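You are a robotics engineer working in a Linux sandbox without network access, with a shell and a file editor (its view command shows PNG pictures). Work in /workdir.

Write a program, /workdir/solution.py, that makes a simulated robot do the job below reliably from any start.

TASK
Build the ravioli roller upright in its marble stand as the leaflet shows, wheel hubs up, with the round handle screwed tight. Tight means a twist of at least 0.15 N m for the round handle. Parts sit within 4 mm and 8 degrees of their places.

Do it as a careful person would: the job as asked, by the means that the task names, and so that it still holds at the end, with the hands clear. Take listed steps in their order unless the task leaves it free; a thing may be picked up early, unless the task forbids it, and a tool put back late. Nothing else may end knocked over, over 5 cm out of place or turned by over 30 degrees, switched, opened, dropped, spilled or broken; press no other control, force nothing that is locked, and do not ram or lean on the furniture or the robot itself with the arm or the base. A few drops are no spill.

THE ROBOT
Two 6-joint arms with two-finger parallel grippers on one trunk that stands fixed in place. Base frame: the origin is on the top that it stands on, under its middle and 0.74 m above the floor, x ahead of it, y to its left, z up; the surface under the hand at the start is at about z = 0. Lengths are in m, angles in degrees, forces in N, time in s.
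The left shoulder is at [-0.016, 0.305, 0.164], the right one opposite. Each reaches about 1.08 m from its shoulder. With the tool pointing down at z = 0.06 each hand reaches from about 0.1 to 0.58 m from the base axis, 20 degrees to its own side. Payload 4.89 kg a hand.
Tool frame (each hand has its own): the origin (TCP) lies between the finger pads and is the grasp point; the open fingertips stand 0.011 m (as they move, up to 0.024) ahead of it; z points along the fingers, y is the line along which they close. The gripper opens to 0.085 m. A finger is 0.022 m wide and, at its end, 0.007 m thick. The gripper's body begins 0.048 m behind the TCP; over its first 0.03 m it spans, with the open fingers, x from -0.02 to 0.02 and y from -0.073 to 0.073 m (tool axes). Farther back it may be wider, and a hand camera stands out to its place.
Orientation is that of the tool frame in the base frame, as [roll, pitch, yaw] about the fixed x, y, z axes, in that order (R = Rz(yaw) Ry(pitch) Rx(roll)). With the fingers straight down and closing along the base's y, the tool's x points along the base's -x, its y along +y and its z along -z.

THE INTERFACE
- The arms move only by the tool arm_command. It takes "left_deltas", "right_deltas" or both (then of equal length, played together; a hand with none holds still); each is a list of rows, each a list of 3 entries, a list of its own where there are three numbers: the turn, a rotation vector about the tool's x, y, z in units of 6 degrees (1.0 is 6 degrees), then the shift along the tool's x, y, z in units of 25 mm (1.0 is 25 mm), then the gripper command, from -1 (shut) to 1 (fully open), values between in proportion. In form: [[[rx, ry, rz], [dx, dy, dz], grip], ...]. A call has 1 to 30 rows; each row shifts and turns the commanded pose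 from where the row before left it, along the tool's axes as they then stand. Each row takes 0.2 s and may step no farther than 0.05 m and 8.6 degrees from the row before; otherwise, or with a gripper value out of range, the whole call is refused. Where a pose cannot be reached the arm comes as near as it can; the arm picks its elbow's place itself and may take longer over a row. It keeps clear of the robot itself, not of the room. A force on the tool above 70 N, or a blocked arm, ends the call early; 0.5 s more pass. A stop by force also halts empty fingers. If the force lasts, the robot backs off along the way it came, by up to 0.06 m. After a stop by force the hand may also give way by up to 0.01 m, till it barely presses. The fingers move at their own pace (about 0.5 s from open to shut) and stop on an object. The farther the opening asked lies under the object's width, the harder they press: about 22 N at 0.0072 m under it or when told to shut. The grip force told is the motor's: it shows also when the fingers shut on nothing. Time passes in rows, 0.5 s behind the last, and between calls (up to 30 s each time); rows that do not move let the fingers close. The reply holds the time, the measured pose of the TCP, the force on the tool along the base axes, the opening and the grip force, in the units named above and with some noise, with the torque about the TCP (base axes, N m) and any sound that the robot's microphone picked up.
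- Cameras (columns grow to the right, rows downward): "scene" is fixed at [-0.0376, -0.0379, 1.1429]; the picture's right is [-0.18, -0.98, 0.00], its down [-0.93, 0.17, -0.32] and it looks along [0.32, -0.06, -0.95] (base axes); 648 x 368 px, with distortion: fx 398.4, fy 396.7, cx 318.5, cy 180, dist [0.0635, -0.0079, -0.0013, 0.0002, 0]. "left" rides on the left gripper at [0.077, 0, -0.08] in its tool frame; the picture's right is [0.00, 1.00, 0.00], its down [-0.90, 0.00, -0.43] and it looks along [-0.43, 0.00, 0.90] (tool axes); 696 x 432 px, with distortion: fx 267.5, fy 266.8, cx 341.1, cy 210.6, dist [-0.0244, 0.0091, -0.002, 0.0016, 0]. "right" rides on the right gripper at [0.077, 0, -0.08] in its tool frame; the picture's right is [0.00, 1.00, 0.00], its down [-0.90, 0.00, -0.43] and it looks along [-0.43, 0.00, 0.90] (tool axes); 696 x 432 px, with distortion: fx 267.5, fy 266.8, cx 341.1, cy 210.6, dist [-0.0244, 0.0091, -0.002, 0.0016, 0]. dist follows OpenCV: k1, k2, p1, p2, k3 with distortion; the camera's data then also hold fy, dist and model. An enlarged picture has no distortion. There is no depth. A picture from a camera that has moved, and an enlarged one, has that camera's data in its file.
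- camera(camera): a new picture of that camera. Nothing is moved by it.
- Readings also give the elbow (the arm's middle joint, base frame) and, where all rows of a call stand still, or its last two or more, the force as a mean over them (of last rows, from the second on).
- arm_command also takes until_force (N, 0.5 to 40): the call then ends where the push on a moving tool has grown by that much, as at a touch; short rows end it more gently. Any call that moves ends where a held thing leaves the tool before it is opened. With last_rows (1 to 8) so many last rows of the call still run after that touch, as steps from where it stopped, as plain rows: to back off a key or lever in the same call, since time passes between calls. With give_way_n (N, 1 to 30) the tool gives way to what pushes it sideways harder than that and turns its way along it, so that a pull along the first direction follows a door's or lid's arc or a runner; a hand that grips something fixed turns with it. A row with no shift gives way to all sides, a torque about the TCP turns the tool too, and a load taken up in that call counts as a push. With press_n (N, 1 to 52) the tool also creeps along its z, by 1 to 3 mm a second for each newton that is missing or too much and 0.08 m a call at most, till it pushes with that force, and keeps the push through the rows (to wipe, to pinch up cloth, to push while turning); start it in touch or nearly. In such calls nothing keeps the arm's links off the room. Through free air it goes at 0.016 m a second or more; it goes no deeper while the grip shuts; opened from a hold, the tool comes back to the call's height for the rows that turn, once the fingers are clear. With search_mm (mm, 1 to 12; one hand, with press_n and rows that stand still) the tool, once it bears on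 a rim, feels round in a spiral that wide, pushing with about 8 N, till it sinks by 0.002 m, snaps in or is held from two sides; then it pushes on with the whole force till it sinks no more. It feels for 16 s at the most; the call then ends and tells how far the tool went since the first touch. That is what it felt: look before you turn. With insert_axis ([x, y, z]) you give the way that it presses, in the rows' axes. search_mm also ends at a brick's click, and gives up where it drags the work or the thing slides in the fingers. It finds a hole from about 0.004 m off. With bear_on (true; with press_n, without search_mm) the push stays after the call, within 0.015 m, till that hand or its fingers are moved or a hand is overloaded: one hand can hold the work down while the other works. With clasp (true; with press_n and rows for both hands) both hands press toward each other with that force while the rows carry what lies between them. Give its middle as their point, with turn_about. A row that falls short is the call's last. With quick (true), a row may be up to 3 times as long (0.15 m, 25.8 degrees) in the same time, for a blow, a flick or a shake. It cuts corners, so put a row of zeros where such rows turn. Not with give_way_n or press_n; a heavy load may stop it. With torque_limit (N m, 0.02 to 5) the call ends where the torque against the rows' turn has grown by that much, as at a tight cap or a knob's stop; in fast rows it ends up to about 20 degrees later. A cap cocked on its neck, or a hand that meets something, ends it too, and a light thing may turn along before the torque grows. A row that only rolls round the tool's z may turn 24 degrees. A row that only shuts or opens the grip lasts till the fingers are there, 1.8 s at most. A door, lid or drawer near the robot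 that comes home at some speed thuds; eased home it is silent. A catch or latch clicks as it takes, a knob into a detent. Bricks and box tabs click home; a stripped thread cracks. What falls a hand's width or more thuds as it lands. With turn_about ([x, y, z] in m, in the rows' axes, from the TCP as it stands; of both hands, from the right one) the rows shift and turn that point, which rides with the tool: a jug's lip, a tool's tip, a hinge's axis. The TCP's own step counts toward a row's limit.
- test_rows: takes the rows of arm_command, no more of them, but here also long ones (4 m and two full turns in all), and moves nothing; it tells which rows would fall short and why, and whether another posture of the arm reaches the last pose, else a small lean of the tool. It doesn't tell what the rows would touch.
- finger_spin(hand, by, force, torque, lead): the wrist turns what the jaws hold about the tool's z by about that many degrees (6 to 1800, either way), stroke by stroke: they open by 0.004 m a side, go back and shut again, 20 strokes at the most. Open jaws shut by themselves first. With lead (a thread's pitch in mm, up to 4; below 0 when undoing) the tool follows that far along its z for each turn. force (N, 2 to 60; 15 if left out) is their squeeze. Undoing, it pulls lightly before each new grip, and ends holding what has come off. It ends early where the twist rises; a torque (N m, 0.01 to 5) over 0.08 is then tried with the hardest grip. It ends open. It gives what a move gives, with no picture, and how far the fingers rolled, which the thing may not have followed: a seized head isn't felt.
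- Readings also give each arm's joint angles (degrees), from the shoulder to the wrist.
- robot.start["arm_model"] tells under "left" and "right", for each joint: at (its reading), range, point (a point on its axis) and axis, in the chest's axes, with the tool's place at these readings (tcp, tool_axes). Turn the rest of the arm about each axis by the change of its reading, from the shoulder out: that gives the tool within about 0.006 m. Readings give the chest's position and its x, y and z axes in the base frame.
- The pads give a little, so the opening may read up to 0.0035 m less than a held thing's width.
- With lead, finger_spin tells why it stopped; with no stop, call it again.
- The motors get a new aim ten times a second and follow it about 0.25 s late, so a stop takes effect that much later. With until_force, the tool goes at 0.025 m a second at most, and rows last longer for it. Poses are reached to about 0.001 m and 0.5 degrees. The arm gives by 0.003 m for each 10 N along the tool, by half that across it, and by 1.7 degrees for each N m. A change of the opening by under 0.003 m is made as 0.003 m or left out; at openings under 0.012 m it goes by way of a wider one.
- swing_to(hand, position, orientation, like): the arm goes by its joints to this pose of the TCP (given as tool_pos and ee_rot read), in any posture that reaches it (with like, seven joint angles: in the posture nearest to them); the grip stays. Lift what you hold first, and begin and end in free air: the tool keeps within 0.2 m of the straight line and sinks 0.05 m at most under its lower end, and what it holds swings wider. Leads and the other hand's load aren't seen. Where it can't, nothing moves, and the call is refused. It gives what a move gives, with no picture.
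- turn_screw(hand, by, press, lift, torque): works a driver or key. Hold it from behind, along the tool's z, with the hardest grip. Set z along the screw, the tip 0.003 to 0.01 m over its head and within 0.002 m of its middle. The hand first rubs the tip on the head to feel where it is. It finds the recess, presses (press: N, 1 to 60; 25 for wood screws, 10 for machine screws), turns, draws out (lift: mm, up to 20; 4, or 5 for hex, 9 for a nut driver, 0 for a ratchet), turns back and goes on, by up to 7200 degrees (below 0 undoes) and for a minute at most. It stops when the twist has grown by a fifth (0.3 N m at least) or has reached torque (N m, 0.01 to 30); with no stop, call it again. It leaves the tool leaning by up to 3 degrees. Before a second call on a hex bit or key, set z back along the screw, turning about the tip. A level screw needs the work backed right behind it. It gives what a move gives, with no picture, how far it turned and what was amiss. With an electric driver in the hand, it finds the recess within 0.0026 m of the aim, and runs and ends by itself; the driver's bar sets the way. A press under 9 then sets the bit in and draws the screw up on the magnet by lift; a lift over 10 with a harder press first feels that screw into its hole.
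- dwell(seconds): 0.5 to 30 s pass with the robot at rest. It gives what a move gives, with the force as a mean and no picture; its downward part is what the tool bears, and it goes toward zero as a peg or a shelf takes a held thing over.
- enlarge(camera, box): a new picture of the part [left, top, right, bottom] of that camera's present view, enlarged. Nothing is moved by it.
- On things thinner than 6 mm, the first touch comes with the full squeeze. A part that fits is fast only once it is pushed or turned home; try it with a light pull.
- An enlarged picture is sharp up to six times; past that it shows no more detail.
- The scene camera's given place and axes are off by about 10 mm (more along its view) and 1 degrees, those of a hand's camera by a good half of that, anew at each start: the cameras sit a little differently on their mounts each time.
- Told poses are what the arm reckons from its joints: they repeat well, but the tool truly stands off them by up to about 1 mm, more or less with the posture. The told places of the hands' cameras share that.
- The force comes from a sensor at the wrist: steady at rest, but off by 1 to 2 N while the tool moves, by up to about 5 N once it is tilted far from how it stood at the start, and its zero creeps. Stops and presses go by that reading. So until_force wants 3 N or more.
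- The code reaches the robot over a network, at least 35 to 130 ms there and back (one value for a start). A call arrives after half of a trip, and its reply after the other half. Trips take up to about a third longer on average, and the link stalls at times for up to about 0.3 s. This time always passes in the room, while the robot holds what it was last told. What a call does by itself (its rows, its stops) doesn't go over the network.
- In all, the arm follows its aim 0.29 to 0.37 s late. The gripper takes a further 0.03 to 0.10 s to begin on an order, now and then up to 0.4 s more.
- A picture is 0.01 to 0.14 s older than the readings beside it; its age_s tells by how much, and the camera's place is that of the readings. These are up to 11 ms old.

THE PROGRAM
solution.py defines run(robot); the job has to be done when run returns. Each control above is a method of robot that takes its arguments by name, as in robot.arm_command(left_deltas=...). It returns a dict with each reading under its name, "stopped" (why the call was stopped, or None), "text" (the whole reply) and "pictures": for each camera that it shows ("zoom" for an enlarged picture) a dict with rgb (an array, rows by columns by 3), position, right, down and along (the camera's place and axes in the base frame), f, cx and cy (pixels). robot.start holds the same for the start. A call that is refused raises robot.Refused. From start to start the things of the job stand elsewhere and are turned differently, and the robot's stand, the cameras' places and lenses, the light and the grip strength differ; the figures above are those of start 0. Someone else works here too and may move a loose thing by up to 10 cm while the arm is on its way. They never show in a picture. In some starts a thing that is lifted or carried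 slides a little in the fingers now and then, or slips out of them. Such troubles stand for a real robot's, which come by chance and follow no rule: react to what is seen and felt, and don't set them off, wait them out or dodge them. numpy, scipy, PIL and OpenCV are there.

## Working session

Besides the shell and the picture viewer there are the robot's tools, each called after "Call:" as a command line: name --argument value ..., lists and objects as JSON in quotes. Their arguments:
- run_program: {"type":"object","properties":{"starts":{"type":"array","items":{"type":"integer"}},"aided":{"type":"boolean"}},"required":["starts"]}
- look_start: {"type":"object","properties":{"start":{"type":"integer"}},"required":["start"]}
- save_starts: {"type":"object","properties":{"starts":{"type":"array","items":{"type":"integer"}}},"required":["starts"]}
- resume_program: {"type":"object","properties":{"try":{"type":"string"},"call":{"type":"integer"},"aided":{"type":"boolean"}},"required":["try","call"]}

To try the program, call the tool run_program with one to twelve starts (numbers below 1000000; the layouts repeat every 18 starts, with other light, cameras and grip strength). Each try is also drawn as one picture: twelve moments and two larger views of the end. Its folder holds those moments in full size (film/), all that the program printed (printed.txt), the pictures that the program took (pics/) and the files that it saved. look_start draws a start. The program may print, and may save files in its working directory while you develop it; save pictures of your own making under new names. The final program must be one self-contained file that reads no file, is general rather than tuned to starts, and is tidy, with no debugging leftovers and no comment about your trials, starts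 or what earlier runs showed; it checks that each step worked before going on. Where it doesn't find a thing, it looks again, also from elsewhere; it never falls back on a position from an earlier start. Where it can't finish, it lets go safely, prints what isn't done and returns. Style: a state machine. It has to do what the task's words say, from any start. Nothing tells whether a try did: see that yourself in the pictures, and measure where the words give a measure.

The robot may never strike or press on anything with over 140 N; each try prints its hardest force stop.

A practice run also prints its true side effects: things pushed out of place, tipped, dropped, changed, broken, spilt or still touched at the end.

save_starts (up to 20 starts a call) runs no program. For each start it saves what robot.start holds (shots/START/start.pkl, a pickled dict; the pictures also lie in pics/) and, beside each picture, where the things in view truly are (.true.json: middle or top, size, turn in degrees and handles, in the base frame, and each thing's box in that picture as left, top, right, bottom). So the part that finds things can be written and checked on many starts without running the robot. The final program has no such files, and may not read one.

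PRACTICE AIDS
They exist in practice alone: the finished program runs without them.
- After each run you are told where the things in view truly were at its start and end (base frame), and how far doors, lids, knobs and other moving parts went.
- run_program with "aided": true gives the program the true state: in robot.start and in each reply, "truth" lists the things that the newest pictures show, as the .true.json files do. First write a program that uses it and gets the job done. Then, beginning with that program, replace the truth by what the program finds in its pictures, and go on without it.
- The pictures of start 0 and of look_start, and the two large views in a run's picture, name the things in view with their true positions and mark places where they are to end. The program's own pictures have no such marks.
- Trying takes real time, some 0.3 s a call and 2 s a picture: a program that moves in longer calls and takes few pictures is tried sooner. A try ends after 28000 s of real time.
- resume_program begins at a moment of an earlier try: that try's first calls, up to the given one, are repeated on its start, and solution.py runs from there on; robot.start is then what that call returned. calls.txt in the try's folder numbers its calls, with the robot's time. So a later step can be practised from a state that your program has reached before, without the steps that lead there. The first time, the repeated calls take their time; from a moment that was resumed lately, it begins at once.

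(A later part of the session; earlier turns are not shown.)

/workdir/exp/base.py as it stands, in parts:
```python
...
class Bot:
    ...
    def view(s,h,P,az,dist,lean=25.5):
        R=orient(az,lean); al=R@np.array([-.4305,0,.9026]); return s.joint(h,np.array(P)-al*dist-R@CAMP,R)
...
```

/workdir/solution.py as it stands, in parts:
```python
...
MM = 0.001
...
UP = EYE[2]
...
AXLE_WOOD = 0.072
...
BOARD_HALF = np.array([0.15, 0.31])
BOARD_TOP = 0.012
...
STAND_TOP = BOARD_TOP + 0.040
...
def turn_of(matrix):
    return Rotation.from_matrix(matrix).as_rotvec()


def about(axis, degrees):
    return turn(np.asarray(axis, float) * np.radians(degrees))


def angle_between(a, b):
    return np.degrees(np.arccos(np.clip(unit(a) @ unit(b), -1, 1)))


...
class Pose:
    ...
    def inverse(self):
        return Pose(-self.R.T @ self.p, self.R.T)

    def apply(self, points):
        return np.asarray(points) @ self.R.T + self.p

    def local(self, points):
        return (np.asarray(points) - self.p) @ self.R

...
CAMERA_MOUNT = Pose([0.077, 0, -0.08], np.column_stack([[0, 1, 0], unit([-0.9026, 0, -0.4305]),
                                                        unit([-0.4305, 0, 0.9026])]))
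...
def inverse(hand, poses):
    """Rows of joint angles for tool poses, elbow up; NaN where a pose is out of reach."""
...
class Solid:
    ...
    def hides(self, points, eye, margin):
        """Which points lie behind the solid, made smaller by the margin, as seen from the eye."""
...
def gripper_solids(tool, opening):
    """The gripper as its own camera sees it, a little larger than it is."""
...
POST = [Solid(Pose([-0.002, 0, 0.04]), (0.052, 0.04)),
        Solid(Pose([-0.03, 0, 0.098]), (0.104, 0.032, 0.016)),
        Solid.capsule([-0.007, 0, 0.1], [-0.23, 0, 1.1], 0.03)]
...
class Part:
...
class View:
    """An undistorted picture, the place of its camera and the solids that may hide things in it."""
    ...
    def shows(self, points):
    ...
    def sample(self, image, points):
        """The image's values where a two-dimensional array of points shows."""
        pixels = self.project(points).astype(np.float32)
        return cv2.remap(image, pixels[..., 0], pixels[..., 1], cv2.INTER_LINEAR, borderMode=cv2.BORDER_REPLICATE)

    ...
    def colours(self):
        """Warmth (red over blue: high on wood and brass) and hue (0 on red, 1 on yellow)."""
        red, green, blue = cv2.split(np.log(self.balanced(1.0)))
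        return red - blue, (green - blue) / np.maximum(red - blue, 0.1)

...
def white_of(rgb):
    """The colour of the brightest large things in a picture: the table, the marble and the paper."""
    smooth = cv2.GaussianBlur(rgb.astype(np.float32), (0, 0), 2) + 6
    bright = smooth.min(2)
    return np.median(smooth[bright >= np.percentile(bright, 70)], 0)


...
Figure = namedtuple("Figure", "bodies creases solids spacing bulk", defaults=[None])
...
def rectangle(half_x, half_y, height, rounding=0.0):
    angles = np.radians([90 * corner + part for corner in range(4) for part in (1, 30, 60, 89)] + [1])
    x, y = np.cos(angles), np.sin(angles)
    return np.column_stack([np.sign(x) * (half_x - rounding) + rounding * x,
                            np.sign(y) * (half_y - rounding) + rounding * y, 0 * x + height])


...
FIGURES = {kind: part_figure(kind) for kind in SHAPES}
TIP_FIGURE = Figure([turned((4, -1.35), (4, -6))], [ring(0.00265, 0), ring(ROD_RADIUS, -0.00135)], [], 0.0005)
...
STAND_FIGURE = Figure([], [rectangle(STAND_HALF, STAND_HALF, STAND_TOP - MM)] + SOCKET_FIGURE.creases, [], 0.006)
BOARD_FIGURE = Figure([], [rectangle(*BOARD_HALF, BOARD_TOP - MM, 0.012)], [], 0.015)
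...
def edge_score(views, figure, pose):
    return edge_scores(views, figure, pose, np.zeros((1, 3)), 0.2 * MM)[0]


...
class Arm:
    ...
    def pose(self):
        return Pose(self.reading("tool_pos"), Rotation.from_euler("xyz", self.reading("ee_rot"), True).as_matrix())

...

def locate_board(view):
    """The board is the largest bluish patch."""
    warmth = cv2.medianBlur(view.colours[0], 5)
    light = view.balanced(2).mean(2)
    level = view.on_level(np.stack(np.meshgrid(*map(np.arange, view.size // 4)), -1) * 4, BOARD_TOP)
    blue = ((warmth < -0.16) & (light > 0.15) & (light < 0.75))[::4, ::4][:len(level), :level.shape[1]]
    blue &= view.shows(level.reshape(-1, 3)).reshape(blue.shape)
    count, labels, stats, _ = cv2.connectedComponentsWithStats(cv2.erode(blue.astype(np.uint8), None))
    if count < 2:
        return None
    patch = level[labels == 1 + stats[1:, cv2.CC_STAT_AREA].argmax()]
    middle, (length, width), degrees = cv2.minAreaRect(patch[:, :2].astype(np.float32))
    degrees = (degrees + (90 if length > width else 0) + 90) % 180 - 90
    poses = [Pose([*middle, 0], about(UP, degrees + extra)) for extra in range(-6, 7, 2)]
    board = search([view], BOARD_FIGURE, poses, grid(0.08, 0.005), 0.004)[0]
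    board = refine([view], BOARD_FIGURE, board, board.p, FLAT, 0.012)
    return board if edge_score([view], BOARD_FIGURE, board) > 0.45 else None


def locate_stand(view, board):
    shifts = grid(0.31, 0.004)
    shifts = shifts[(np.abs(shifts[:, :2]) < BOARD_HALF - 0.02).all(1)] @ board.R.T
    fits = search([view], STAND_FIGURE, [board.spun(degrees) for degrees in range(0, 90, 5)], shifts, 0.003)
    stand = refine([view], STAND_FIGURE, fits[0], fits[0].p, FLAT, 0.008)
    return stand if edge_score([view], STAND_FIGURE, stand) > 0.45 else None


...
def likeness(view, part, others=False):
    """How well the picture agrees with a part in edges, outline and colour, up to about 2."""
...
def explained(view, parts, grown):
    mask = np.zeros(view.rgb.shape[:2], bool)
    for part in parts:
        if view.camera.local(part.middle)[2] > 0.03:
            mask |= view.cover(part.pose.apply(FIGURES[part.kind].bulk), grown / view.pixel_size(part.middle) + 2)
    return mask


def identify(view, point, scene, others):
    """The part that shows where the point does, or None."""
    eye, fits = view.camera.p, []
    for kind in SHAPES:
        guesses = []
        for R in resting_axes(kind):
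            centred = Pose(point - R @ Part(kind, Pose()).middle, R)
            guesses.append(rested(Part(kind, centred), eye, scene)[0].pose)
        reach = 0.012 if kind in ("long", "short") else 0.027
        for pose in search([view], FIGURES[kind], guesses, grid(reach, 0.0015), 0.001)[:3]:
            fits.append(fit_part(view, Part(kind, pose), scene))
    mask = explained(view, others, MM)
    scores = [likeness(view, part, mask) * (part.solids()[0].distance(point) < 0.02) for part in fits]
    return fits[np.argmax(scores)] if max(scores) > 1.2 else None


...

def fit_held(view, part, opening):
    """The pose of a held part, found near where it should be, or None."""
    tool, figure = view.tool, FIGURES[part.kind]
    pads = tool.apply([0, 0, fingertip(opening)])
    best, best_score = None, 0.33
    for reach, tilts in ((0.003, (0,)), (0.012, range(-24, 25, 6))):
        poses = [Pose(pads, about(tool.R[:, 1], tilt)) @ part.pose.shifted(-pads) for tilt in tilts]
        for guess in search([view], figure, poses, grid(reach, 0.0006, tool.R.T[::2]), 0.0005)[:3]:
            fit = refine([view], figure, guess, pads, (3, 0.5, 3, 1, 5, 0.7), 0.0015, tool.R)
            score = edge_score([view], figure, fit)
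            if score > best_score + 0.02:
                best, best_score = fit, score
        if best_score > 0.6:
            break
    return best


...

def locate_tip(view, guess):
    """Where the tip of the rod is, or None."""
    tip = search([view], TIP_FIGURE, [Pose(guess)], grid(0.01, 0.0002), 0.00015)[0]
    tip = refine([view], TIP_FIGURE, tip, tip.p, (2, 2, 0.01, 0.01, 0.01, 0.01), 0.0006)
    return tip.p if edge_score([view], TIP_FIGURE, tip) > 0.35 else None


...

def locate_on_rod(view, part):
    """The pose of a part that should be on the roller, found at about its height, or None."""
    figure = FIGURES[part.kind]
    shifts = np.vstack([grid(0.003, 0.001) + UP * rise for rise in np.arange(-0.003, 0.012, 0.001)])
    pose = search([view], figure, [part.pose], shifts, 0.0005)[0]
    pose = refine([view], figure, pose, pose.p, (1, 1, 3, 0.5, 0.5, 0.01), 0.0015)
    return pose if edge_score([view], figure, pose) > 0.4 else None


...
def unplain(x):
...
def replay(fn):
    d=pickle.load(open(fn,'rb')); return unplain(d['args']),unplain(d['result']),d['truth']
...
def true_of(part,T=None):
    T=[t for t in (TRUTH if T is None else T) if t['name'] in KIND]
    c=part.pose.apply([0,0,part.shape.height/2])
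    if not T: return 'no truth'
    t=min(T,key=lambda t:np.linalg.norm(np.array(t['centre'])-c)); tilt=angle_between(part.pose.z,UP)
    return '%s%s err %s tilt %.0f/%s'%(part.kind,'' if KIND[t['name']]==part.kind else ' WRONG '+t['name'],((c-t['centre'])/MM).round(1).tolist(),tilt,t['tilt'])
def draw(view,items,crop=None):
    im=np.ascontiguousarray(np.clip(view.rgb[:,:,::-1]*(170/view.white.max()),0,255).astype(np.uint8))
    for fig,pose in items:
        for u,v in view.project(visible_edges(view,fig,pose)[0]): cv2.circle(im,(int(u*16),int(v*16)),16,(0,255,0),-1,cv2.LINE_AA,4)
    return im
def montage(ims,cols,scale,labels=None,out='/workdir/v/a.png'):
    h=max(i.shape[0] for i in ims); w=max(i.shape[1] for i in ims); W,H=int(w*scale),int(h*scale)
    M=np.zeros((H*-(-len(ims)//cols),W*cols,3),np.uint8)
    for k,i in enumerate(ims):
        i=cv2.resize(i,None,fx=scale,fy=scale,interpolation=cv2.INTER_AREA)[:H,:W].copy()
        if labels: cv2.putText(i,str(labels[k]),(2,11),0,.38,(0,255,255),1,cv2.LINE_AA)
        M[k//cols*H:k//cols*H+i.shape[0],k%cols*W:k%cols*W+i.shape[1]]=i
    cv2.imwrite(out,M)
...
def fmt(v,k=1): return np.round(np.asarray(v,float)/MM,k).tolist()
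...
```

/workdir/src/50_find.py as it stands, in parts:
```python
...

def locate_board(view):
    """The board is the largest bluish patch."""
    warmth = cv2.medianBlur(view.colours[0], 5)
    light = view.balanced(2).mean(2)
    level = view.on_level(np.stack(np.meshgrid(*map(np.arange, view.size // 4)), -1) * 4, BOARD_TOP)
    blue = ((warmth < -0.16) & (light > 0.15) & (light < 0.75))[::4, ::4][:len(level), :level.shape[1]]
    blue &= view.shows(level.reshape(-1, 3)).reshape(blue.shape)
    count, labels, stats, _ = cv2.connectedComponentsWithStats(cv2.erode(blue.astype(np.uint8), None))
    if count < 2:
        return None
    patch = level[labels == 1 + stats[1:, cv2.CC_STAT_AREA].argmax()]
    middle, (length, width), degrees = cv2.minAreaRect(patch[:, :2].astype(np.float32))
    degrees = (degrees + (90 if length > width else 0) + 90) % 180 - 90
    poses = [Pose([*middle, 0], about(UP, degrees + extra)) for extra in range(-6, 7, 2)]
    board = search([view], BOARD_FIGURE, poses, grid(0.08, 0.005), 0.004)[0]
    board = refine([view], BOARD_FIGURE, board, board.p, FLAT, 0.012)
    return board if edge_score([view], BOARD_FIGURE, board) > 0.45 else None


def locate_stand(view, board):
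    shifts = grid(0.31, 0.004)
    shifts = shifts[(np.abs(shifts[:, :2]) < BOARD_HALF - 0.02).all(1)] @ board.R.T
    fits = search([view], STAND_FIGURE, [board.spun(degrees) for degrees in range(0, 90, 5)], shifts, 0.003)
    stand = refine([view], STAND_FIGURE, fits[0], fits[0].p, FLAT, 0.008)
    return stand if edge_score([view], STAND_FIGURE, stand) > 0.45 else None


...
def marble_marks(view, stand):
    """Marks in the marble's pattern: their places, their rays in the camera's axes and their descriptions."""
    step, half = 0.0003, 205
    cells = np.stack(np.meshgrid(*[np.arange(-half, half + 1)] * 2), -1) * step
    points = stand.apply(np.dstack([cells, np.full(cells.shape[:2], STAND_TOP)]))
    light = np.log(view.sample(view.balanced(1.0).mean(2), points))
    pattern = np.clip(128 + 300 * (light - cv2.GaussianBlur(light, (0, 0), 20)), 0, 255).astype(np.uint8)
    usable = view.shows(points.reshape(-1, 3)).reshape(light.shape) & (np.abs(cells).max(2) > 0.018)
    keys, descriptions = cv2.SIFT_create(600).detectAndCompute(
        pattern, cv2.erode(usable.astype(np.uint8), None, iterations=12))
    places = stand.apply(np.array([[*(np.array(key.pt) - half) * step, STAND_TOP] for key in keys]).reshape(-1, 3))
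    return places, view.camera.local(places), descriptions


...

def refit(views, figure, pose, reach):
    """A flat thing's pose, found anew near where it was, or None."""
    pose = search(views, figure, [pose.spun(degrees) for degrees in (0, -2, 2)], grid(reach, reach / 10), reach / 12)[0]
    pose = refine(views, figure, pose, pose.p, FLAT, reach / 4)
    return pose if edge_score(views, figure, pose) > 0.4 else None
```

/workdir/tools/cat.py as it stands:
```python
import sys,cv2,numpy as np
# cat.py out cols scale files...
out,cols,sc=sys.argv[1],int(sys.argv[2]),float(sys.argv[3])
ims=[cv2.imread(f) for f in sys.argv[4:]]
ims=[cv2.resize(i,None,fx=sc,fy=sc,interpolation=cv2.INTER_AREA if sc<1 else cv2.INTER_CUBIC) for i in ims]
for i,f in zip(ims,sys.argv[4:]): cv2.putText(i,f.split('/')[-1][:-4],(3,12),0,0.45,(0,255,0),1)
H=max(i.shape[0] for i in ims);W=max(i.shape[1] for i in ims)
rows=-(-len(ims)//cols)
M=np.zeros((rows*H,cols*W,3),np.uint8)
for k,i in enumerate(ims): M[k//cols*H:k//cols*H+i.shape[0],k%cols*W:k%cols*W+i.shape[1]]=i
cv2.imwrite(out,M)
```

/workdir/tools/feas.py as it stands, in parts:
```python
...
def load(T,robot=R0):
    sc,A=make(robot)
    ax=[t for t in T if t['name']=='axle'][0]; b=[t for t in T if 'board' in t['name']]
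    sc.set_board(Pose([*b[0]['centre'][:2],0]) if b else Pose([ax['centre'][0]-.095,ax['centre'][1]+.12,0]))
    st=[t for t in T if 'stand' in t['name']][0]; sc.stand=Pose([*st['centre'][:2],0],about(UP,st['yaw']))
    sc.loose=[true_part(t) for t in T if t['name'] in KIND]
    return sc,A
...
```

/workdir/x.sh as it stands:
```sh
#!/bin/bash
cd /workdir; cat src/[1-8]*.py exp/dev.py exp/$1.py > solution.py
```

```bash
cd /workdir && cat > tools/ov.py <<'EOF'
# overlays of recorded vision calls: ov.py cols scale [redo] files...
import sys; sys.path.insert(0,'/workdir')
import solution
from solution import *
cols,scale=int(sys.argv[1]),float(sys.argv[2]); fs=sys.argv[3:]; redo=fs[0]=='redo'; fs=fs[redo:]
ims=[];lab=[]
for f in fs:
    a,r,T=replay(f); name=f.split('/')[-1][4:-4]; tag=f.split('/')[-3].split('start')[1]+':'+f.split('/')[-1][:3]+' '
    if redo: r=getattr(solution,name)(*a)
    v=a[0][-1] if isinstance(a[0],list) else a[0]
    if name=='identify':
        it=[(FIGURES[r.kind],r.pose)] if r else []; l=true_of(r,T)+' L%.2f'%likeness(v,r,explained(v,a[3],MM)) if r else 'none'
    elif name in('fit_held','locate_on_rod'):
        it=[(FIGURES[a[1].kind],r or a[1].pose)]; l=true_of(Part(a[1].kind,r),T) if r else 'none'
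    elif name=='locate_tip':
        it=[(TIP_FIGURE,Pose(a[1] if r is None else r))]; l='none' if r is None else str(fmt(r-a[1]))
    elif name=='refit': it=[(Figure(*a[1]),r or a[2])]; l='ok' if r else 'none'
    elif name=='locate_board': it=[(BOARD_FIGURE,r)] if r else []; l='ok' if r else 'none'
    elif name=='locate_stand': it=[(STAND_FIGURE,r)] if r else []; l='ok' if r else 'none'
    ims.append(draw(v,it)); lab.append(tag+l+(' e%.2f'%edge_score([v],*it[0]) if it else ''))
montage(ims,cols,scale,lab)
EOF
R=runs/017_start0/rec; python3 tools/ov.py 4 0.45 $R/021_fit_held.pkl $R/025_fit_held.pkl $R/027_fit_held.pkl $R/028_refit.pkl $R/031_fit_held.pkl $R/034_fit_held.pkl $R/035_locate_tip.pkl $R/037_locate_tip.pkl
```

```text
(no output)
```

View /workdir/v/a.png

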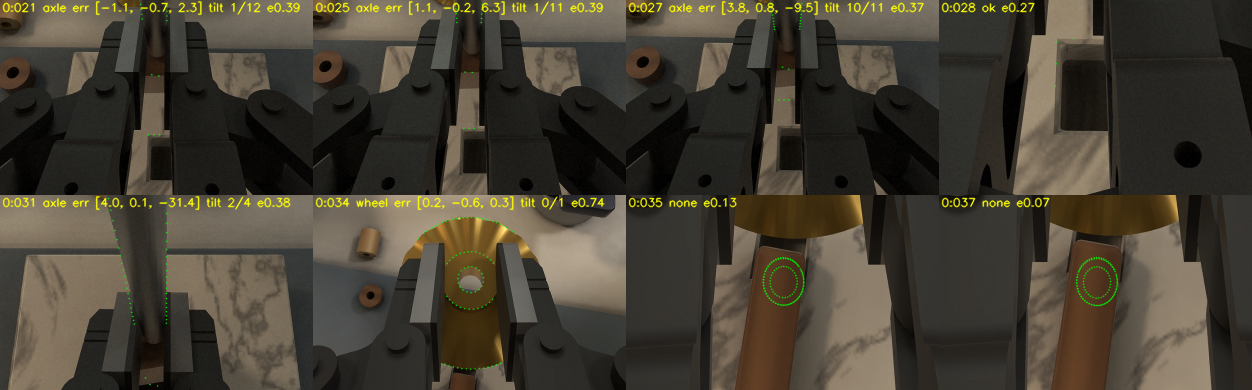

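```bash
cd /workdir && for s in 1 2; do grep -v "^    \[" runs/017_start$s/log.txt | cut -c1-130 | grep -v "^==" | grep -B12 -m1 "can't be taken" | tail -8; done; echo; sed -n 18,45p runs/017_start2/log.txt | cut -c1-140; grep -A14 -B3 "not where it was" runs/017_start2/log.txt | cut -c1-120 | head -50
```

```text
    left wheel [331.0, 218.0, 19.0] lean 53 cost 0.4 spot None
    left wheel err [-0.0, 0.1, -0.5] tilt 0/0 [331.0, 218.0, 19.0] lean 53 cost 0.4 spot None
    feel z 41.0 left [-0.7, -0.6, 0.8] F [-1.0, -1.0, 0.0] open 31.7 
    held moved [-0.2, 0.1, 0.6] turn [0.0, 0.1, 0.1] wheel err [-0.3, 0.3, 0.0] tilt 0/1
    locate_tip [1.0, -0.1, 0.0]
    feel z 283.7 left [-0.6, -0.3, 0.0] F [-0.0, -0.0, 0.0] open 20.0 
    feel z 196.7 left [0.3, 0.6, 5.0] F [-1.0, 0.0, 2.0] open 20.0 stopped in row 14 (left hand):
   !! Setback the short spacer can't be taken where it is
    locate_tip [0.8, 0.5, 0.0]
    feel z 284.6 left [-0.7, 0.6, 0.5] F [1.0, -0.0, 1.0] open 23.2 
    feel z 239.1 left [-0.6, -0.2, 5.0] F [0.0, -1.0, 3.0] open 23.2 stopped in row 8 (left hand): 
    right wheel [295.0, 253.0, 22.0] lean 53 cost 1.1 spot None
    right wheel [293.0, 255.0, 16.0] lean 53 cost 1.0 spot None
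   !! Setback the fluted wheel is not where it was
    clutter [[632.0, 490.0, 0.0], [515.0, 437.0, 0.0], [564.0, 473.0, 0.0], [591.0, 497.0, 0.0], [314.0, -248.0, 12.0], [396.0, -1
   !! Setback the fluted wheel can't be taken where it is

    clutter [[632.0, 490.0, 0.0], [515.0, 437.0, 0.0], [564.0, 473.0, 0.0], [591.0, 497.0, 0.0], [314.0, -248.0, 12.0], [413.0, -197.0, 12.0
== choose t=137 rec=25 built=0
    right axle [407.0, -34.0, 23.0] lean 72 cost 1.0 spot None
== approach t=137 rec=25 built=0
    right axle err [0.5, 0.7, -0.0] tilt 90/90 [407.0, -34.0, 23.0] lean 72 cost 0.7 spot None
== grasp t=149 rec=26 built=0
    feel z 40.5 left [0.2, 0.5, -0.5] F [-1.0, 0.0, -0.0] open 34.0 
== plant_axle t=164 rec=26 built=0
    held moved [-0.4, 0.0, 2.0] turn [-0.2, -0.2, 0.1] axle err [0.1, -1.4, -2.3] tilt 1/0
    feel z 111.8 left [-0.5, 0.4, 6.0] F [6.0, -3.0, -2.0] open 22.0 stopped in row 6 (right hand):
   !! Setback the axle did not go in
== recover t=176 rec=28 built=0
== plant_axle t=179 rec=28 built=0
    held moved [0.2, -0.1, -0.3] turn [-0.3, 0.0, -0.0] axle err [-0.2, -0.6, -1.8] tilt 0/0
== find_stand t=181 rec=30 built=0
== plant_axle t=190 rec=30 built=0
    held moved [-0.2, 0.1, 0.0] turn [-0.0, 0.1, 0.1] axle err [-0.3, -1.2, -1.9] tilt 0/0
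    feel z 110.3 left [-1.0, -0.2, 4.6] F [6.0, -4.0, -4.0] open 22.0 stopped in row 5 (right hand):
    feel z 85.9 left [-0.7, 0.1, 3.2] F [3.0, -3.0, -1.0] open 22.0 stopped in row 4 (right hand):
== choose t=210 rec=32 built=1
    left wheel [412.0, 61.0, 19.0] lean 53 cost 0.6 spot None
== approach t=210 rec=32 built=1
    left wheel err [-0.3, 0.1, -0.5] tilt 0/0 [413.0, 60.0, 19.0] lean 53 cost 0.6 spot None
== grasp t=223 rec=33 built=1
    feel z 40.1 left [0.4, -0.3, -0.1] F [0.0, -0.0, 1.0] open 32.4 
== thread t=237 rec=33 built=1
    held moved [-1.1, 0.1, 0.4] turn [0.0, -2.1, -0.0] wheel err [-0.3, -0.4, -0.1] tilt 2/3
    locate_tip [0.7, 0.2, 0.0]
== choose t=352 rec=41 built=4
    right short [314.0, -109.0, 20.0] lean 53 cost 0.5 spot None
== approach t=352 rec=41 built=4
   !! Setback the short spacer is not where it was
== recover t=357 rec=43 built=4
== choose t=362 rec=43 built=4
    right short [227.0, -116.0, 20.0] lean 53 cost 0.5 spot None
== approach t=362 rec=43 built=4
    right short err [0.6, 0.3, -0.0] tilt 0/0 [227.0, -116.0, 20.0] lean 53 cost 0.5 spot None
== grasp t=366 rec=44 built=4
    feel z 38.4 left [-0.0, 0.7, 0.6] F [1.0, -1.0, 1.0] open 36.7 
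== thread t=380 rec=44 built=4
    held moved [0.2, 0.1, 2.0] turn [-0.1, 0.3, -0.0] short err [-0.1, -0.2, -1.1] tilt 0/1
    locate_tip [0.8, 0.6, 0.0]
    feel z 281.9 left [-0.4, 0.3, -0.1] F [0.0, -0.0, 0.0] open 23.2 
    feel z 177.9 left [-0.2, 0.5, 3.9] F [0.0, -1.0, 1.0] open 23.2 stopped in row 16 (right hand)
== choose t=400 rec=46 built=5
    left wheel [388.0, 161.0, 23.0] lean 53 cost 0.7 spot None
--
== choose t=620 rec=62 built=9
    right wheel [293.0, 255.0, 16.0] lean 53 cost 1.0 spot None
== approach t=620 rec=62 built=9
   !! Setback the fluted wheel is not where it was
== recover t=625 rec=64 built=9
== survey t=629 rec=64 built=9
    [250.0, -242.0, 25.0] handle err [-2.4, -1.5, -0.1] tilt 90/90
    [290.0, 252.0, 21.0] wheel err [-1.9, -4.6, 1.7] tilt 36/0
    clutter [[632.0, 490.0, 0.0], [515.0, 437.0, 0.0], [564.0, 473.0, 0.0], [591.0, 497.0, 0.0], [314.0, -248.0, 12.0], 
== choose t=644 rec=69 built=9
   !! Setback the fluted wheel can't be taken where it is
== recover t=644 rec=69 built=9
== survey t=648 rec=69 built=9
    [250.0, -242.0, 25.0] handle err [-2.4, -1.5, -0.1] tilt 90/90
    [290.0, 252.0, 21.0] wheel err [-1.9, -4.7, 1.8] tilt 37/0
    clutter [[632.0, 490.0, 0.0], [515.0, 437.0, 0.0], [564.0, 473.0, 0.0], [591.0, 497.0, 0.0], [314.0, -248.0, 12.0], 
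== choose t=650 rec=71 built=9
   !! Setback the fluted wheel can't be taken where it is
```

```bash
cd /workdir && grep -v "^    \[" runs/017_start3/log.txt | cut -c1-130 | sed -n 20,62p
```

```text
== approach t=179 rec=30 built=1
    left wheel err [-0.3, -0.1, -0.5] tilt 0/0 [126.0, -84.0, 7.0] lean 53 cost 0.6 spot None
== grasp t=194 rec=31 built=1
    feel z 28.7 left [-0.4, -0.2, 0.5] F [0.0, -0.0, 0.0] open 32.4 
== thread t=207 rec=31 built=1
    held moved [0.0, -0.1, 0.7] turn [-0.1, 0.9, -0.0] wheel err [0.2, -0.4, 0.3] tilt 1/0
    locate_tip [0.5, -0.3, -0.0]
    feel z 283.3 left [0.6, 0.1, -0.5] F [0.0, 1.0, 1.0] open 19.5 
    feel z 124.7 left [0.9, 0.3, 4.9] F [1.0, 0.0, 1.0] open 19.5 stopped in row 24 (left hand):
== choose t=229 rec=33 built=2
    right long [120.0, 73.0, 15.0] lean 53 cost 0.5 spot None
== approach t=229 rec=33 built=2
    right long err [0.2, -0.1, -0.0] tilt 0/0 [120.0, 73.0, 15.0] lean 53 cost 0.5 spot None
== grasp t=240 rec=34 built=2
    feel z 28.8 left [-0.4, -0.2, -0.2] F [3.0, 0.0, 1.0] open 37.1 
== thread t=254 rec=34 built=2
    held moved [-0.7, -0.1, -0.2] turn [-0.0, 0.1, 0.0] long err [-0.5, -0.4, 0.4] tilt 0/0
    locate_tip None
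== find_stand t=259 rec=36 built=2
== thread t=267 rec=36 built=2
    held moved [-0.1, 0.0, 0.0] turn [0.0, 0.1, 0.0] long err [0.5, 0.2, -0.0] tilt 0/0
    locate_tip None
== find_stand t=276 rec=38 built=2
== thread t=284 rec=38 built=2
    held moved [0.0, -0.0, -0.1] turn [-0.0, -0.1, -0.0] long err [-0.4, -0.1, 0.4] tilt 0/0
    locate_tip None
== find_stand t=293 rec=40 built=2
== thread t=301 rec=40 built=2
    held moved [-0.0, 0.0, 0.0] turn [-0.0, -0.0, -0.0] long err [0.6, 0.0, -0.2] tilt 0/0
    locate_tip None
== find_stand t=310 rec=42 built=2
== thread t=318 rec=42 built=2
    held moved [-0.0, 0.1, -0.1] turn [0.0, -0.2, -0.0] long err [0.3, -0.1, 0.5] tilt 1/1
    locate_tip None
== find_stand t=327 rec=44 built=2
== thread t=335 rec=44 built=2
    held moved [0.9, 0.1, 0.5] turn [-0.4, -0.0, -0.3] long err [-0.1, 0.3, 0.6] tilt 0/0
    locate_tip None
== find_stand t=344 rec=46 built=2
== thread t=352 rec=46 built=2
    held moved [-0.1, -0.0, -0.0] turn [-0.0, -0.0, 0.0] long err [-0.2, 0.1, 0.1] tilt 0/1
    locate_tip None
== find_stand t=361 rec=48 built=2
```

```bash
cd /workdir && R=runs/017_start3/rec; Q=runs/017_start2/rec; python3 tools/ov.py 4 0.46 $R/033_locate_tip.pkl $R/036_locate_tip.pkl $R/038_locate_tip.pkl $R/042_locate_tip.pkl $Q/062_identify.pkl $Q/063_identify.pkl $Q/064_identify.pkl $Q/066_identify.pkl $Q/027_fit_held.pkl $Q/028_refit.pkl $Q/030_refit.pkl $Q/032_refit.pkl
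```

```text
(no output)
```

View /workdir/v/a.png

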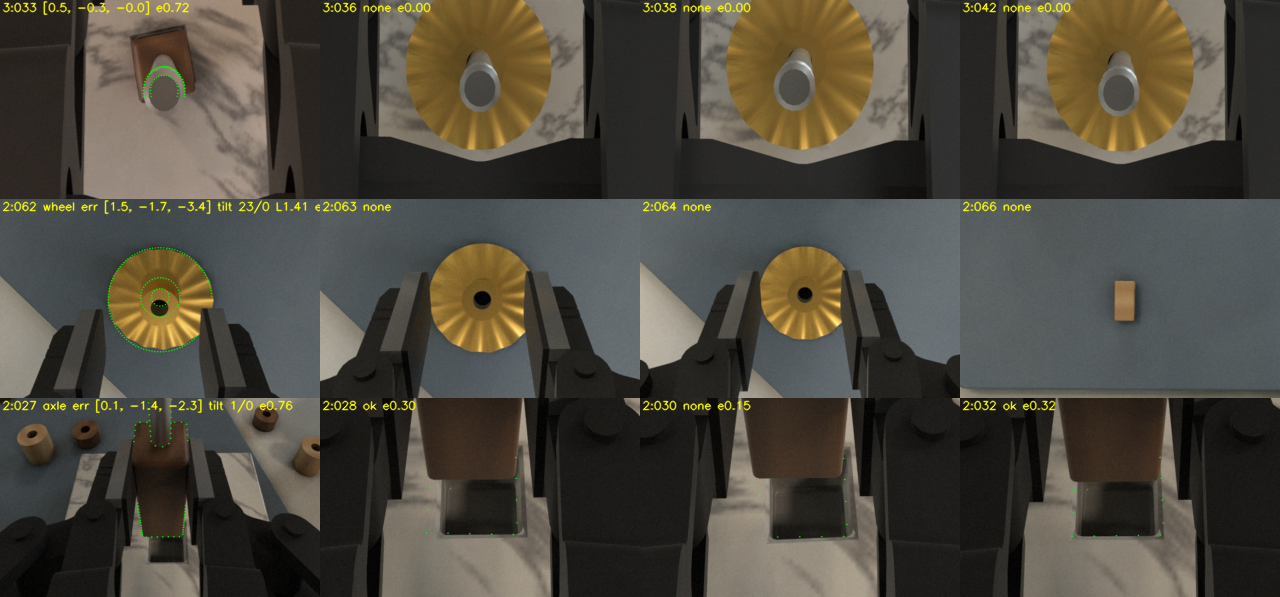

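```bash
cd /workdir && cat > /tmp/t.py <<'EOF'
import sys; sys.path.insert(0,'/workdir')
from solution import *
a,r,T=replay('runs/017_start3/rec/036_locate_tip.pkl'); v=a[0]
print([k for k,s in enumerate(v.screens) if s.hides(a[1][None],v.camera.p,MM)[0]], fmt((v.tool.inverse()@v.camera).p), fmt(v.tool.local(a[1])))
for s in (0,1,2,3):
    import glob
    f=sorted(glob.glob(f'runs/017_start{s}/rec/*scene.pk'))[0]; S=unplain(pickle.load(open(f,'rb')))
    print(s,fmt(S.board.p),np.degrees(turn_of(S.board.R)).round(1),fmt(S.stand.p),[fmt(c.pose.p,0)+fmt(c.half,0) for c in S.clutter])
EOF
python3 /tmp/t.py; cat tools/why.py; ls runs/017_start0/pics/*.png | head -14 | tr '\n' ' '; ls runs/017_start2/pics/*.png | head -24 | tr '\n' ' '
```

```text
[8, 9] [78.4, 0.2, -89.9] [-63.4, 0.0, 5.5]
0 [304.2, -99.3, -0.0] [ 0.  -0.   0.1] [244.9, -100.0, -0.0] [[400.0, -299.0, 12.0, 10.0, 18.0], [311.0, -352.0, 12.0, 8.0, 16.0], [585.0, 485.0, 0.0, 7.0, 15.0]]
1 [354.6, 50.0, -0.0] [ 0.  -0.   0.1] [295.1, 50.1, -0.0] [[456.0, -150.0, 12.0, 8.0, 16.0], [440.0, -150.0, 12.0, 8.0, 16.0]]
2 [311.1, -160.7, -0.0] [ 0.  -0.  -0.8] [270.3, 21.3, -0.0] [[632.0, 490.0, 0.0, 11.0, 19.0], [515.0, 437.0, 0.0, 9.0, 17.0], [564.0, 473.0, 0.0, 9.0, 17.0], [591.0, 497.0, 0.0, 8.0, 16.0], [314.0, -248.0, 12.0, 8.0, 16.0], [413.0, -197.0, 12.0, 8.0, 16.0], [396.0, -197.0, 12.0, 8.0, 16.0], [592.0, 481.0, 0.0, 10.0, 18.0], [516.0, 457.0, 0.0, 8.0, 16.0], [559.0, 438.0, 0.0, 8.0, 16.0]]
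3 [304.5, -129.2, -0.0] [-0.  0.  0.] [245.1, -0.1, -0.0] [[563.0, 475.0, 0.0, 8.0, 16.0], [515.0, 435.0, 0.0, 8.0, 16.0], [408.0, -199.0, 12.0, 8.0, 16.0], [391.0, -199.0, 12.0, 7.0, 15.0], [279.0, 258.0, 0.0, 33.0, 41.0], [592.0, 476.0, 0.0, 10.0, 18.0], [515.0, 458.0, 0.0, 8.0, 16.0], [558.0, 431.0, 0.0, 7.0, 15.0]]
def why(S,arm,part,grip,poses=None):
    import numpy as np
    solids=arm.obstacles(without=(part,)); sp=S.hand_spheres(grip.width+S.FINGER_PLAY); out=[]
    for pose in poses or S.like_poses(part):
        tool=pose@grip.in_hand.inverse(); q=S.inverse(arm.hand,[tool])[0]
        az=round(np.degrees(np.arctan2(tool.R[1,1],tool.R[0,1]))-90)%360
        if np.isnan(q).any(): out.append(f'{az}:reach'); continue
        own=S.clearance(arm.hand,q,sp,[])[0]; r=[S.clearance(arm.hand,q,sp,[s])[0] for s in solids]; k=int(np.argmin(r))
        out.append(f'{az}:self{own*1e3:.0f}' if own<=r[k] else f'{az}:{r[k]*1e3:.1f}@{solids[k].pose.p.round(2).tolist()}')
    print(arm.hand,part.kind,grip.lean,' '.join(out))
runs/017_start0/pics/000_left.png runs/017_start0/pics/000_right.png runs/017_start0/pics/000_scene.png runs/017_start0/pics/010_zoom.png runs/017_start0/pics/015_zoom.png runs/017_start0/pics/018_zoom.png runs/017_start0/pics/023_zoom.png runs/017_start0/pics/030_zoom.png runs/017_start0/pics/035_zoom.png runs/017_start0/pics/041_zoom.png runs/017_start0/pics/044_zoom.png runs/017_start0/pics/048_zoom.png runs/017_start0/pics/052_zoom.png runs/017_start0/pics/057_zoom.png runs/017_start2/pics/000_left.png runs/017_start2/pics/000_right.png runs/017_start2/pics/000_scene.png runs/017_start2/pics/010_zoom.png runs/017_start2/pics/015_zoom.png runs/017_start2/pics/019_zoom.png runs/017_start2/pics/025_zoom.png runs/017_start2/pics/030_zoom.png runs/017_start2/pics/034_zoom.png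 runs/017_start2/pics/037_zoom.png runs/017_start2/pics/042_zoom.png runs/017_start2/pics/048_zoom.png runs/017_start2/pics/053_zoom.png runs/017_start2/pics/058_zoom.png runs/017_start2/pics/062_zoom.png runs/017_start2/pics/066_zoom.png runs/017_start2/pics/070_zoom.png runs/017_start2/pics/075_zoom.png runs/017_start2/pics/076_zoom.png runs/017_start2/pics/077_zoom.png runs/017_start2/pics/078_zoom.png runs/017_start2/pics/080_zoom.png runs/017_start2/pics/081_zoom.png runs/017_start2/pics/082_zoom.png 
```

```bash
cd /workdir && P=runs/017_start; python3 tools/cat.py v/a.png 3 0.6 ${P}0/pics/010_zoom.png ${P}0/pics/015_zoom.png ${P}0/pics/018_zoom.png ${P}0/pics/023_zoom.png ${P}2/pics/010_zoom.png ${P}2/pics/015_zoom.png ${P}2/pics/019_zoom.png ${P}2/pics/075_zoom.png ${P}2/pics/076_zoom.png
```

```text
(no output)
```

View /workdir/v/a.png

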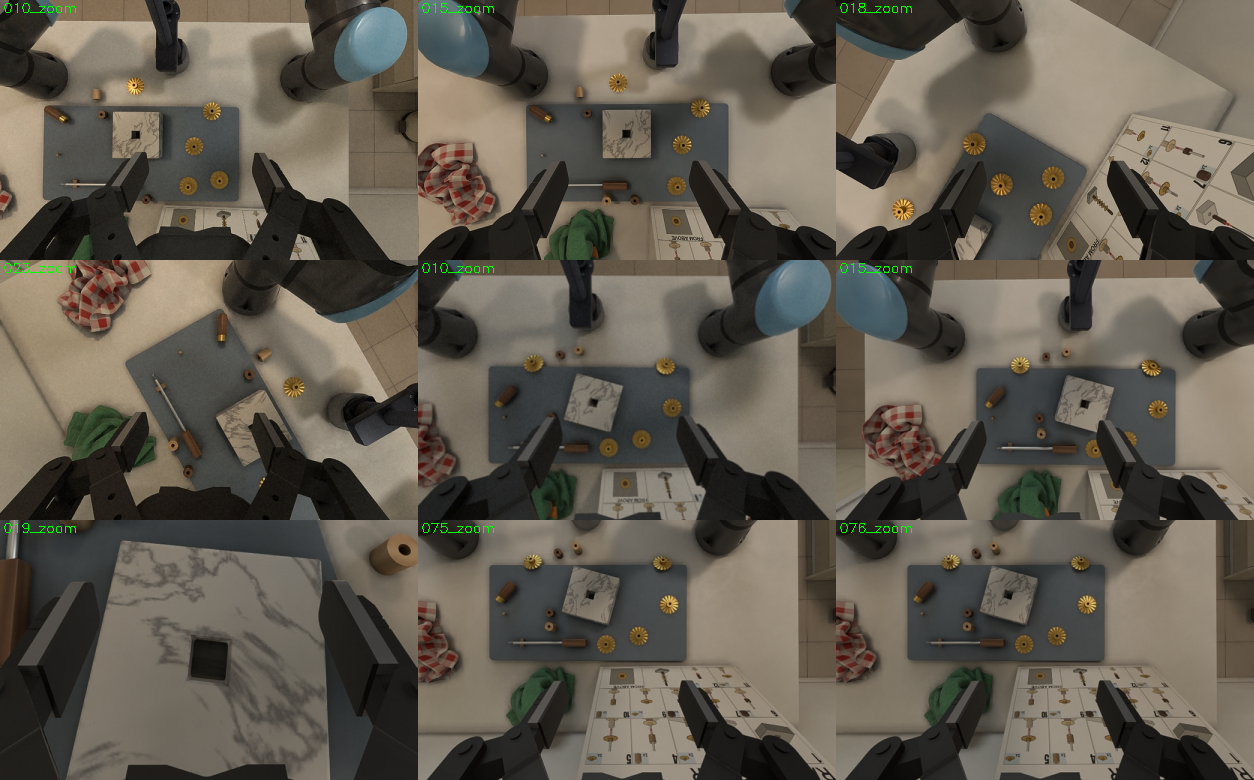

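```bash
cd /workdir && python3 - <<'EOF'
s=open('src/50_find.py').read()
a=s.index('def locate_board(view):'); b=s.index('def locate_stand(')
s=s[:a]+'''def level_cells(step, half, height):
    """A square of points on a level, so many steps to each side."""
    cells = np.stack(np.meshgrid(*[np.arange(-half, half + 1)] * 2), -1) * step
    return np.dstack([cells, np.full(cells.shape[:2], height)])


def locate_board(view):
    """The board is the rectangle that takes in the most of what is bluish and the least of anything else."""
    cells = level_cells(0.008, 100, BOARD_TOP)
    blue = np.clip((-view.sample(view.colours[0], cells) - 0.06) / 0.12, -0.4, 1)
    blue *= view.shows(cells.reshape(-1, 3)).reshape(blue.shape)
    best, board = 0, None
    for degrees in range(-90, 90, 3):
        R = about(UP, degrees)
        shape = (np.abs(level_cells(0.008, 45, 0) @ R)[..., :2] < BOARD_HALF).all(-1)
        sums = cv2.filter2D(blue, -1, shape / shape.sum(), borderType=cv2.BORDER_CONSTANT)
        if sums.max() > best:
            best, board = sums.max(), Pose(cells.reshape(-1, 3)[sums.argmax()] * [1, 1, 0], R)
    return refit([view], BOARD_FIGURE, board, 0.03) if best > 0.3 else None


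'''+s[b:]
s=s.replace('''    step, half = 0.0003, 205
    cells = np.stack(np.meshgrid(*[np.arange(-half, half + 1)] * 2), -1) * step
    points = stand.apply(np.dstack([cells, np.full(cells.shape[:2], STAND_TOP)]))
''','''    step, half = 0.0003, 205
    cells = level_cells(step, half, STAND_TOP)
    points = stand.apply(cells)
''').replace("(np.abs(cells).max(2) > 0.018)","(np.abs(cells[..., :2]).max(2) > 0.018)")
a=s.index('def refit('); r=s[a:]; s=s[:a]
s=s.replace('def locate_board(view):',r.rstrip()+'\n\n\ndef locate_board(view):')
open('src/50_find.py','w').write(s)
EOF
./x.sh e10; cat > tools/pv.py <<'EOF'
# View from a saved picture (nominal mount)
import sys,json; sys.path.insert(0,'/workdir')
from solution import *
def pview(fn,opening=.085):
    j=json.load(open(fn[:-4]+'.json')); rgb=cv2.imread(fn)[:,:,::-1].copy()
    cam=Pose(j['position'],np.column_stack([j['right'],j['down'],j['along']])); tool=cam@CAMERA_MOUNT.inverse()
    j['rgb']=rgb
    return View(j,tool,CAMERA_MOUNT,white_of(rgb),gripper_solids(tool,opening)+POST)
EOF
cat > /tmp/t.py <<'EOF'
import sys; sys.path.insert(0,'/workdir/tools')
from pv import *
P='runs/017_start'
for f in ['0/pics/010','0/pics/015','0/pics/018','0/pics/023','2/pics/010','2/pics/015','2/pics/075','1/pics/008','3/pics/010']:
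    if not os.path.exists(P+f+'_zoom.png'): continue
    v=pview(P+f+'_zoom.png'); t=time.time(); b=locate_board(v); t1=time.time(); s=b and locate_stand(v,b)
    print(f,b and (fmt(b.p),np.degrees(turn_of(b.R))[2].round(1),round(edge_score([v],BOARD_FIGURE,b),2)),s and (fmt(s.p),round(edge_score([v],STAND_FIGURE,s),2)),'%.1f %.1f'%(t1-t,time.time()-t1))
EOF
python3 /tmp/t.py; cat tools/fake0.py | head -40
```

```text
0/pics/010 ([306.0, -93.3, -0.0], np.float64(-0.4), np.float64(0.49)) ([244.1, -100.1, -0.0], np.float64(0.74)) 0.5 0.5
0/pics/015 ([301.3, -92.2, 0.0], np.float64(0.2), np.float64(0.64)) ([241.1, -95.8, 0.0], np.float64(0.81)) 0.4 0.7
0/pics/018 None None 0.3 0.0
0/pics/023 ([305.3, -97.0, -0.0], np.float64(-0.6), np.float64(0.58)) ([248.8, -112.0, 0.0], np.float64(0.55)) 0.5 0.6
2/pics/010 ([308.9, -7.8, -0.0], np.float64(-0.2), np.float64(0.71)) ([266.7, 13.1, 0.0], np.float64(0.84)) 0.4 0.5
2/pics/015 ([306.2, -0.1, 0.0], np.float64(0.0), np.float64(0.66)) ([268.2, 19.8, 0.0], np.float64(0.81)) 0.5 0.6
2/pics/075 ([316.1, 8.7, -0.0], np.float64(-0.7), np.float64(0.71)) ([272.8, 21.6, -0.0], np.float64(0.8)) 0.4 0.8
# kinematic stand-in that serves stored pictures, to catch plain errors before a real run
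import sys,pickle,numpy as np,os
sys.path.insert(0,'/workdir'); os.makedirs('/tmp/fk',exist_ok=True); os.chdir('/tmp/fk')
import solution as S
class Fake:
    def __init__(s,n): s.start=pickle.load(open(f'/workdir/shots/{n}/start.pkl','rb')); s.r=dict(s.start)
    def arm_command(s,**k):
        for h in S.HANDS:
            if h+'_deltas' in k:
                P=S.Pose(s.r[h+'_tool_pos'],S.Rotation.from_euler('xyz',s.r[h+'_ee_rot'],True).as_matrix())
                for r,d,g in k[h+'_deltas']: P=P@S.Pose(np.array(d)*.025,S.turn(np.radians(np.array(r)*6)))
                q=S.inverse(h,[P])[0]; s.r[h+'_tool_pos']=P.p; s.r[h+'_ee_rot']=S.Rotation.from_matrix(P.R).as_euler('xyz',True); s.r[h+'_joint angles']=np.insert(q,2,0)
        return dict(s.r,stopped=None)
    def enlarge(s,camera,box):
        import cv2; p=dict(s.start['pictures'][camera]); p['rgb']=cv2.imread('/workdir/runs/006_start11/p00_left0.png')[:,:,::-1].copy(); return dict(pictures=dict(zoom=p))
S.run(Fake(11))
```

```bash
cd /workdir && cat > /tmp/t.py <<'EOF'
import sys,glob; sys.path.insert(0,'/workdir')
import solution as S
from solution import *
fs=[]
for s in ('016_start4','017_start1','017_start2','017_start3'):
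    fs.append(sorted(glob.glob(f'runs/{s}/rec/*fit_held.pkl'))[0])
print(fs)
D=[replay(f) for f in fs]
base=FIGURES['axle']
for rr in (1,1.5,2,2.5,3):
  for ch in (1,2):
    wood=np.vstack([rectangle(h,h,z,rr*MM) for h,z in ((.011-ch*MM,0),(.011,ch*MM),(.011,AXLE_WOOD-ch*MM),(.011-ch*MM,AXLE_WOOD))])
    FIGURES['axle']=base._replace(bodies=[wood,base.bodies[1]])
    out=[]
    for a,r,T in D:
        p=fit_held(*a); t=[t for t in T if t['name']=='axle'][0]
        out.append('%s t%.1f e%.2f'%(fmt(p.apply([0,0,.12])-t['centre']),angle_between(p.z,UP),edge_score([a[0]],FIGURES['axle'],p)))
    print(rr,ch,' | '.join(out))
print([t for t in T if t['name']=='axle'])
v=D[1][0][0]; FIGURES['axle']=base
im=draw(v,[(base,D[1][1])]); cv2.imwrite('v/a.png',cv2.resize(im,None,fx=1.6,fy=1.6))
EOF
python3 /tmp/t.py
```

```text
['runs/016_start4/rec/019_fit_held.pkl', 'runs/017_start1/rec/019_fit_held.pkl', 'runs/017_start2/rec/027_fit_held.pkl', 'runs/017_start3/rec/029_fit_held.pkl']
1 1 [-0.0, 1.1, -2.6] t1.4 e0.76 | [-0.2, -0.6, -2.0] t0.3 e0.75 | [0.3, -0.6, -3.2] t0.3 e0.71 | [-1.1, 0.5, -2.3] t0.4 e0.72
1 2 [-0.2, 0.5, -1.5] t0.7 e0.78 | [-0.9, -0.6, -1.2] t0.8 e0.76 | [0.1, -1.4, -2.3] t0.5 e0.76 | [-1.7, 0.5, -1.5] t0.4 e0.77
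1.5 1 [0.3, 2.1, -1.7] t1.8 e0.74 | [0.4, -0.6, -1.2] t0.3 e0.74 | [0.3, -0.3, -2.9] t0.4 e0.71 | [-0.3, 0.5, -1.6] t0.6 e0.74
1.5 2 [-0.2, 0.6, -1.4] t0.8 e0.80 | [-0.3, -0.7, -0.6] t0.6 e0.77 | [0.2, -1.0, -2.0] t0.4 e0.76 | [-1.2, 0.4, -0.9] t0.3 e0.77
2 1 [0.4, 2.6, -1.5] t1.9 e0.75 | [0.7, -0.6, -0.8] t0.3 e0.74 | [0.6, 0.7, -2.3] t0.8 e0.73 | [0.2, 0.5, -0.8] t0.7 e0.72
2 2 [-0.1, 1.0, -1.0] t0.8 e0.79 | [0.5, -0.6, 0.4] t0.4 e0.76 | [0.3, -0.6, -1.5] t0.4 e0.77 | [-0.9, 0.4, -0.5] t0.3 e0.75
2.5 1 [0.4, 2.6, -0.9] t1.8 e0.76 | [1.2, -0.6, -0.3] t0.4 e0.73 | [0.5, 0.3, -2.2] t0.5 e0.72 | [0.6, 0.5, -0.3] t0.8 e0.70
2.5 2 [0.1, 1.6, -0.4] t1.0 e0.74 | [1.0, -0.6, 1.1] t0.3 e0.75 | [0.3, -0.1, -1.0] t0.3 e0.76 | [-0.5, 0.4, 0.1] t0.3 e0.75
3 1 [0.6, 3.4, -0.8] t2.2 e0.75 | [-0.7, -0.6, -0.3] t1.4 e0.69 | [0.8, 1.7, -1.4] t1.0 e0.72 | [0.5, 0.5, -0.1] t0.7 e0.67
3 2 [0.2, 1.9, 0.1] t1.1 e0.76 | [0.4, -0.6, 1.1] t0.8 e0.72 | [0.4, 0.2, -0.8] t0.2 e0.75 | [0.0, 0.5, 0.9] t0.3 e0.72
[{'name': 'axle', 'centre': [0.22, -0.001, 0.196], 'size': [0.022, 0.022, 0.24], 'yaw': -180.0, 'tilt': 0, 'foot_top_z': [0.076, 0.316]}]
```

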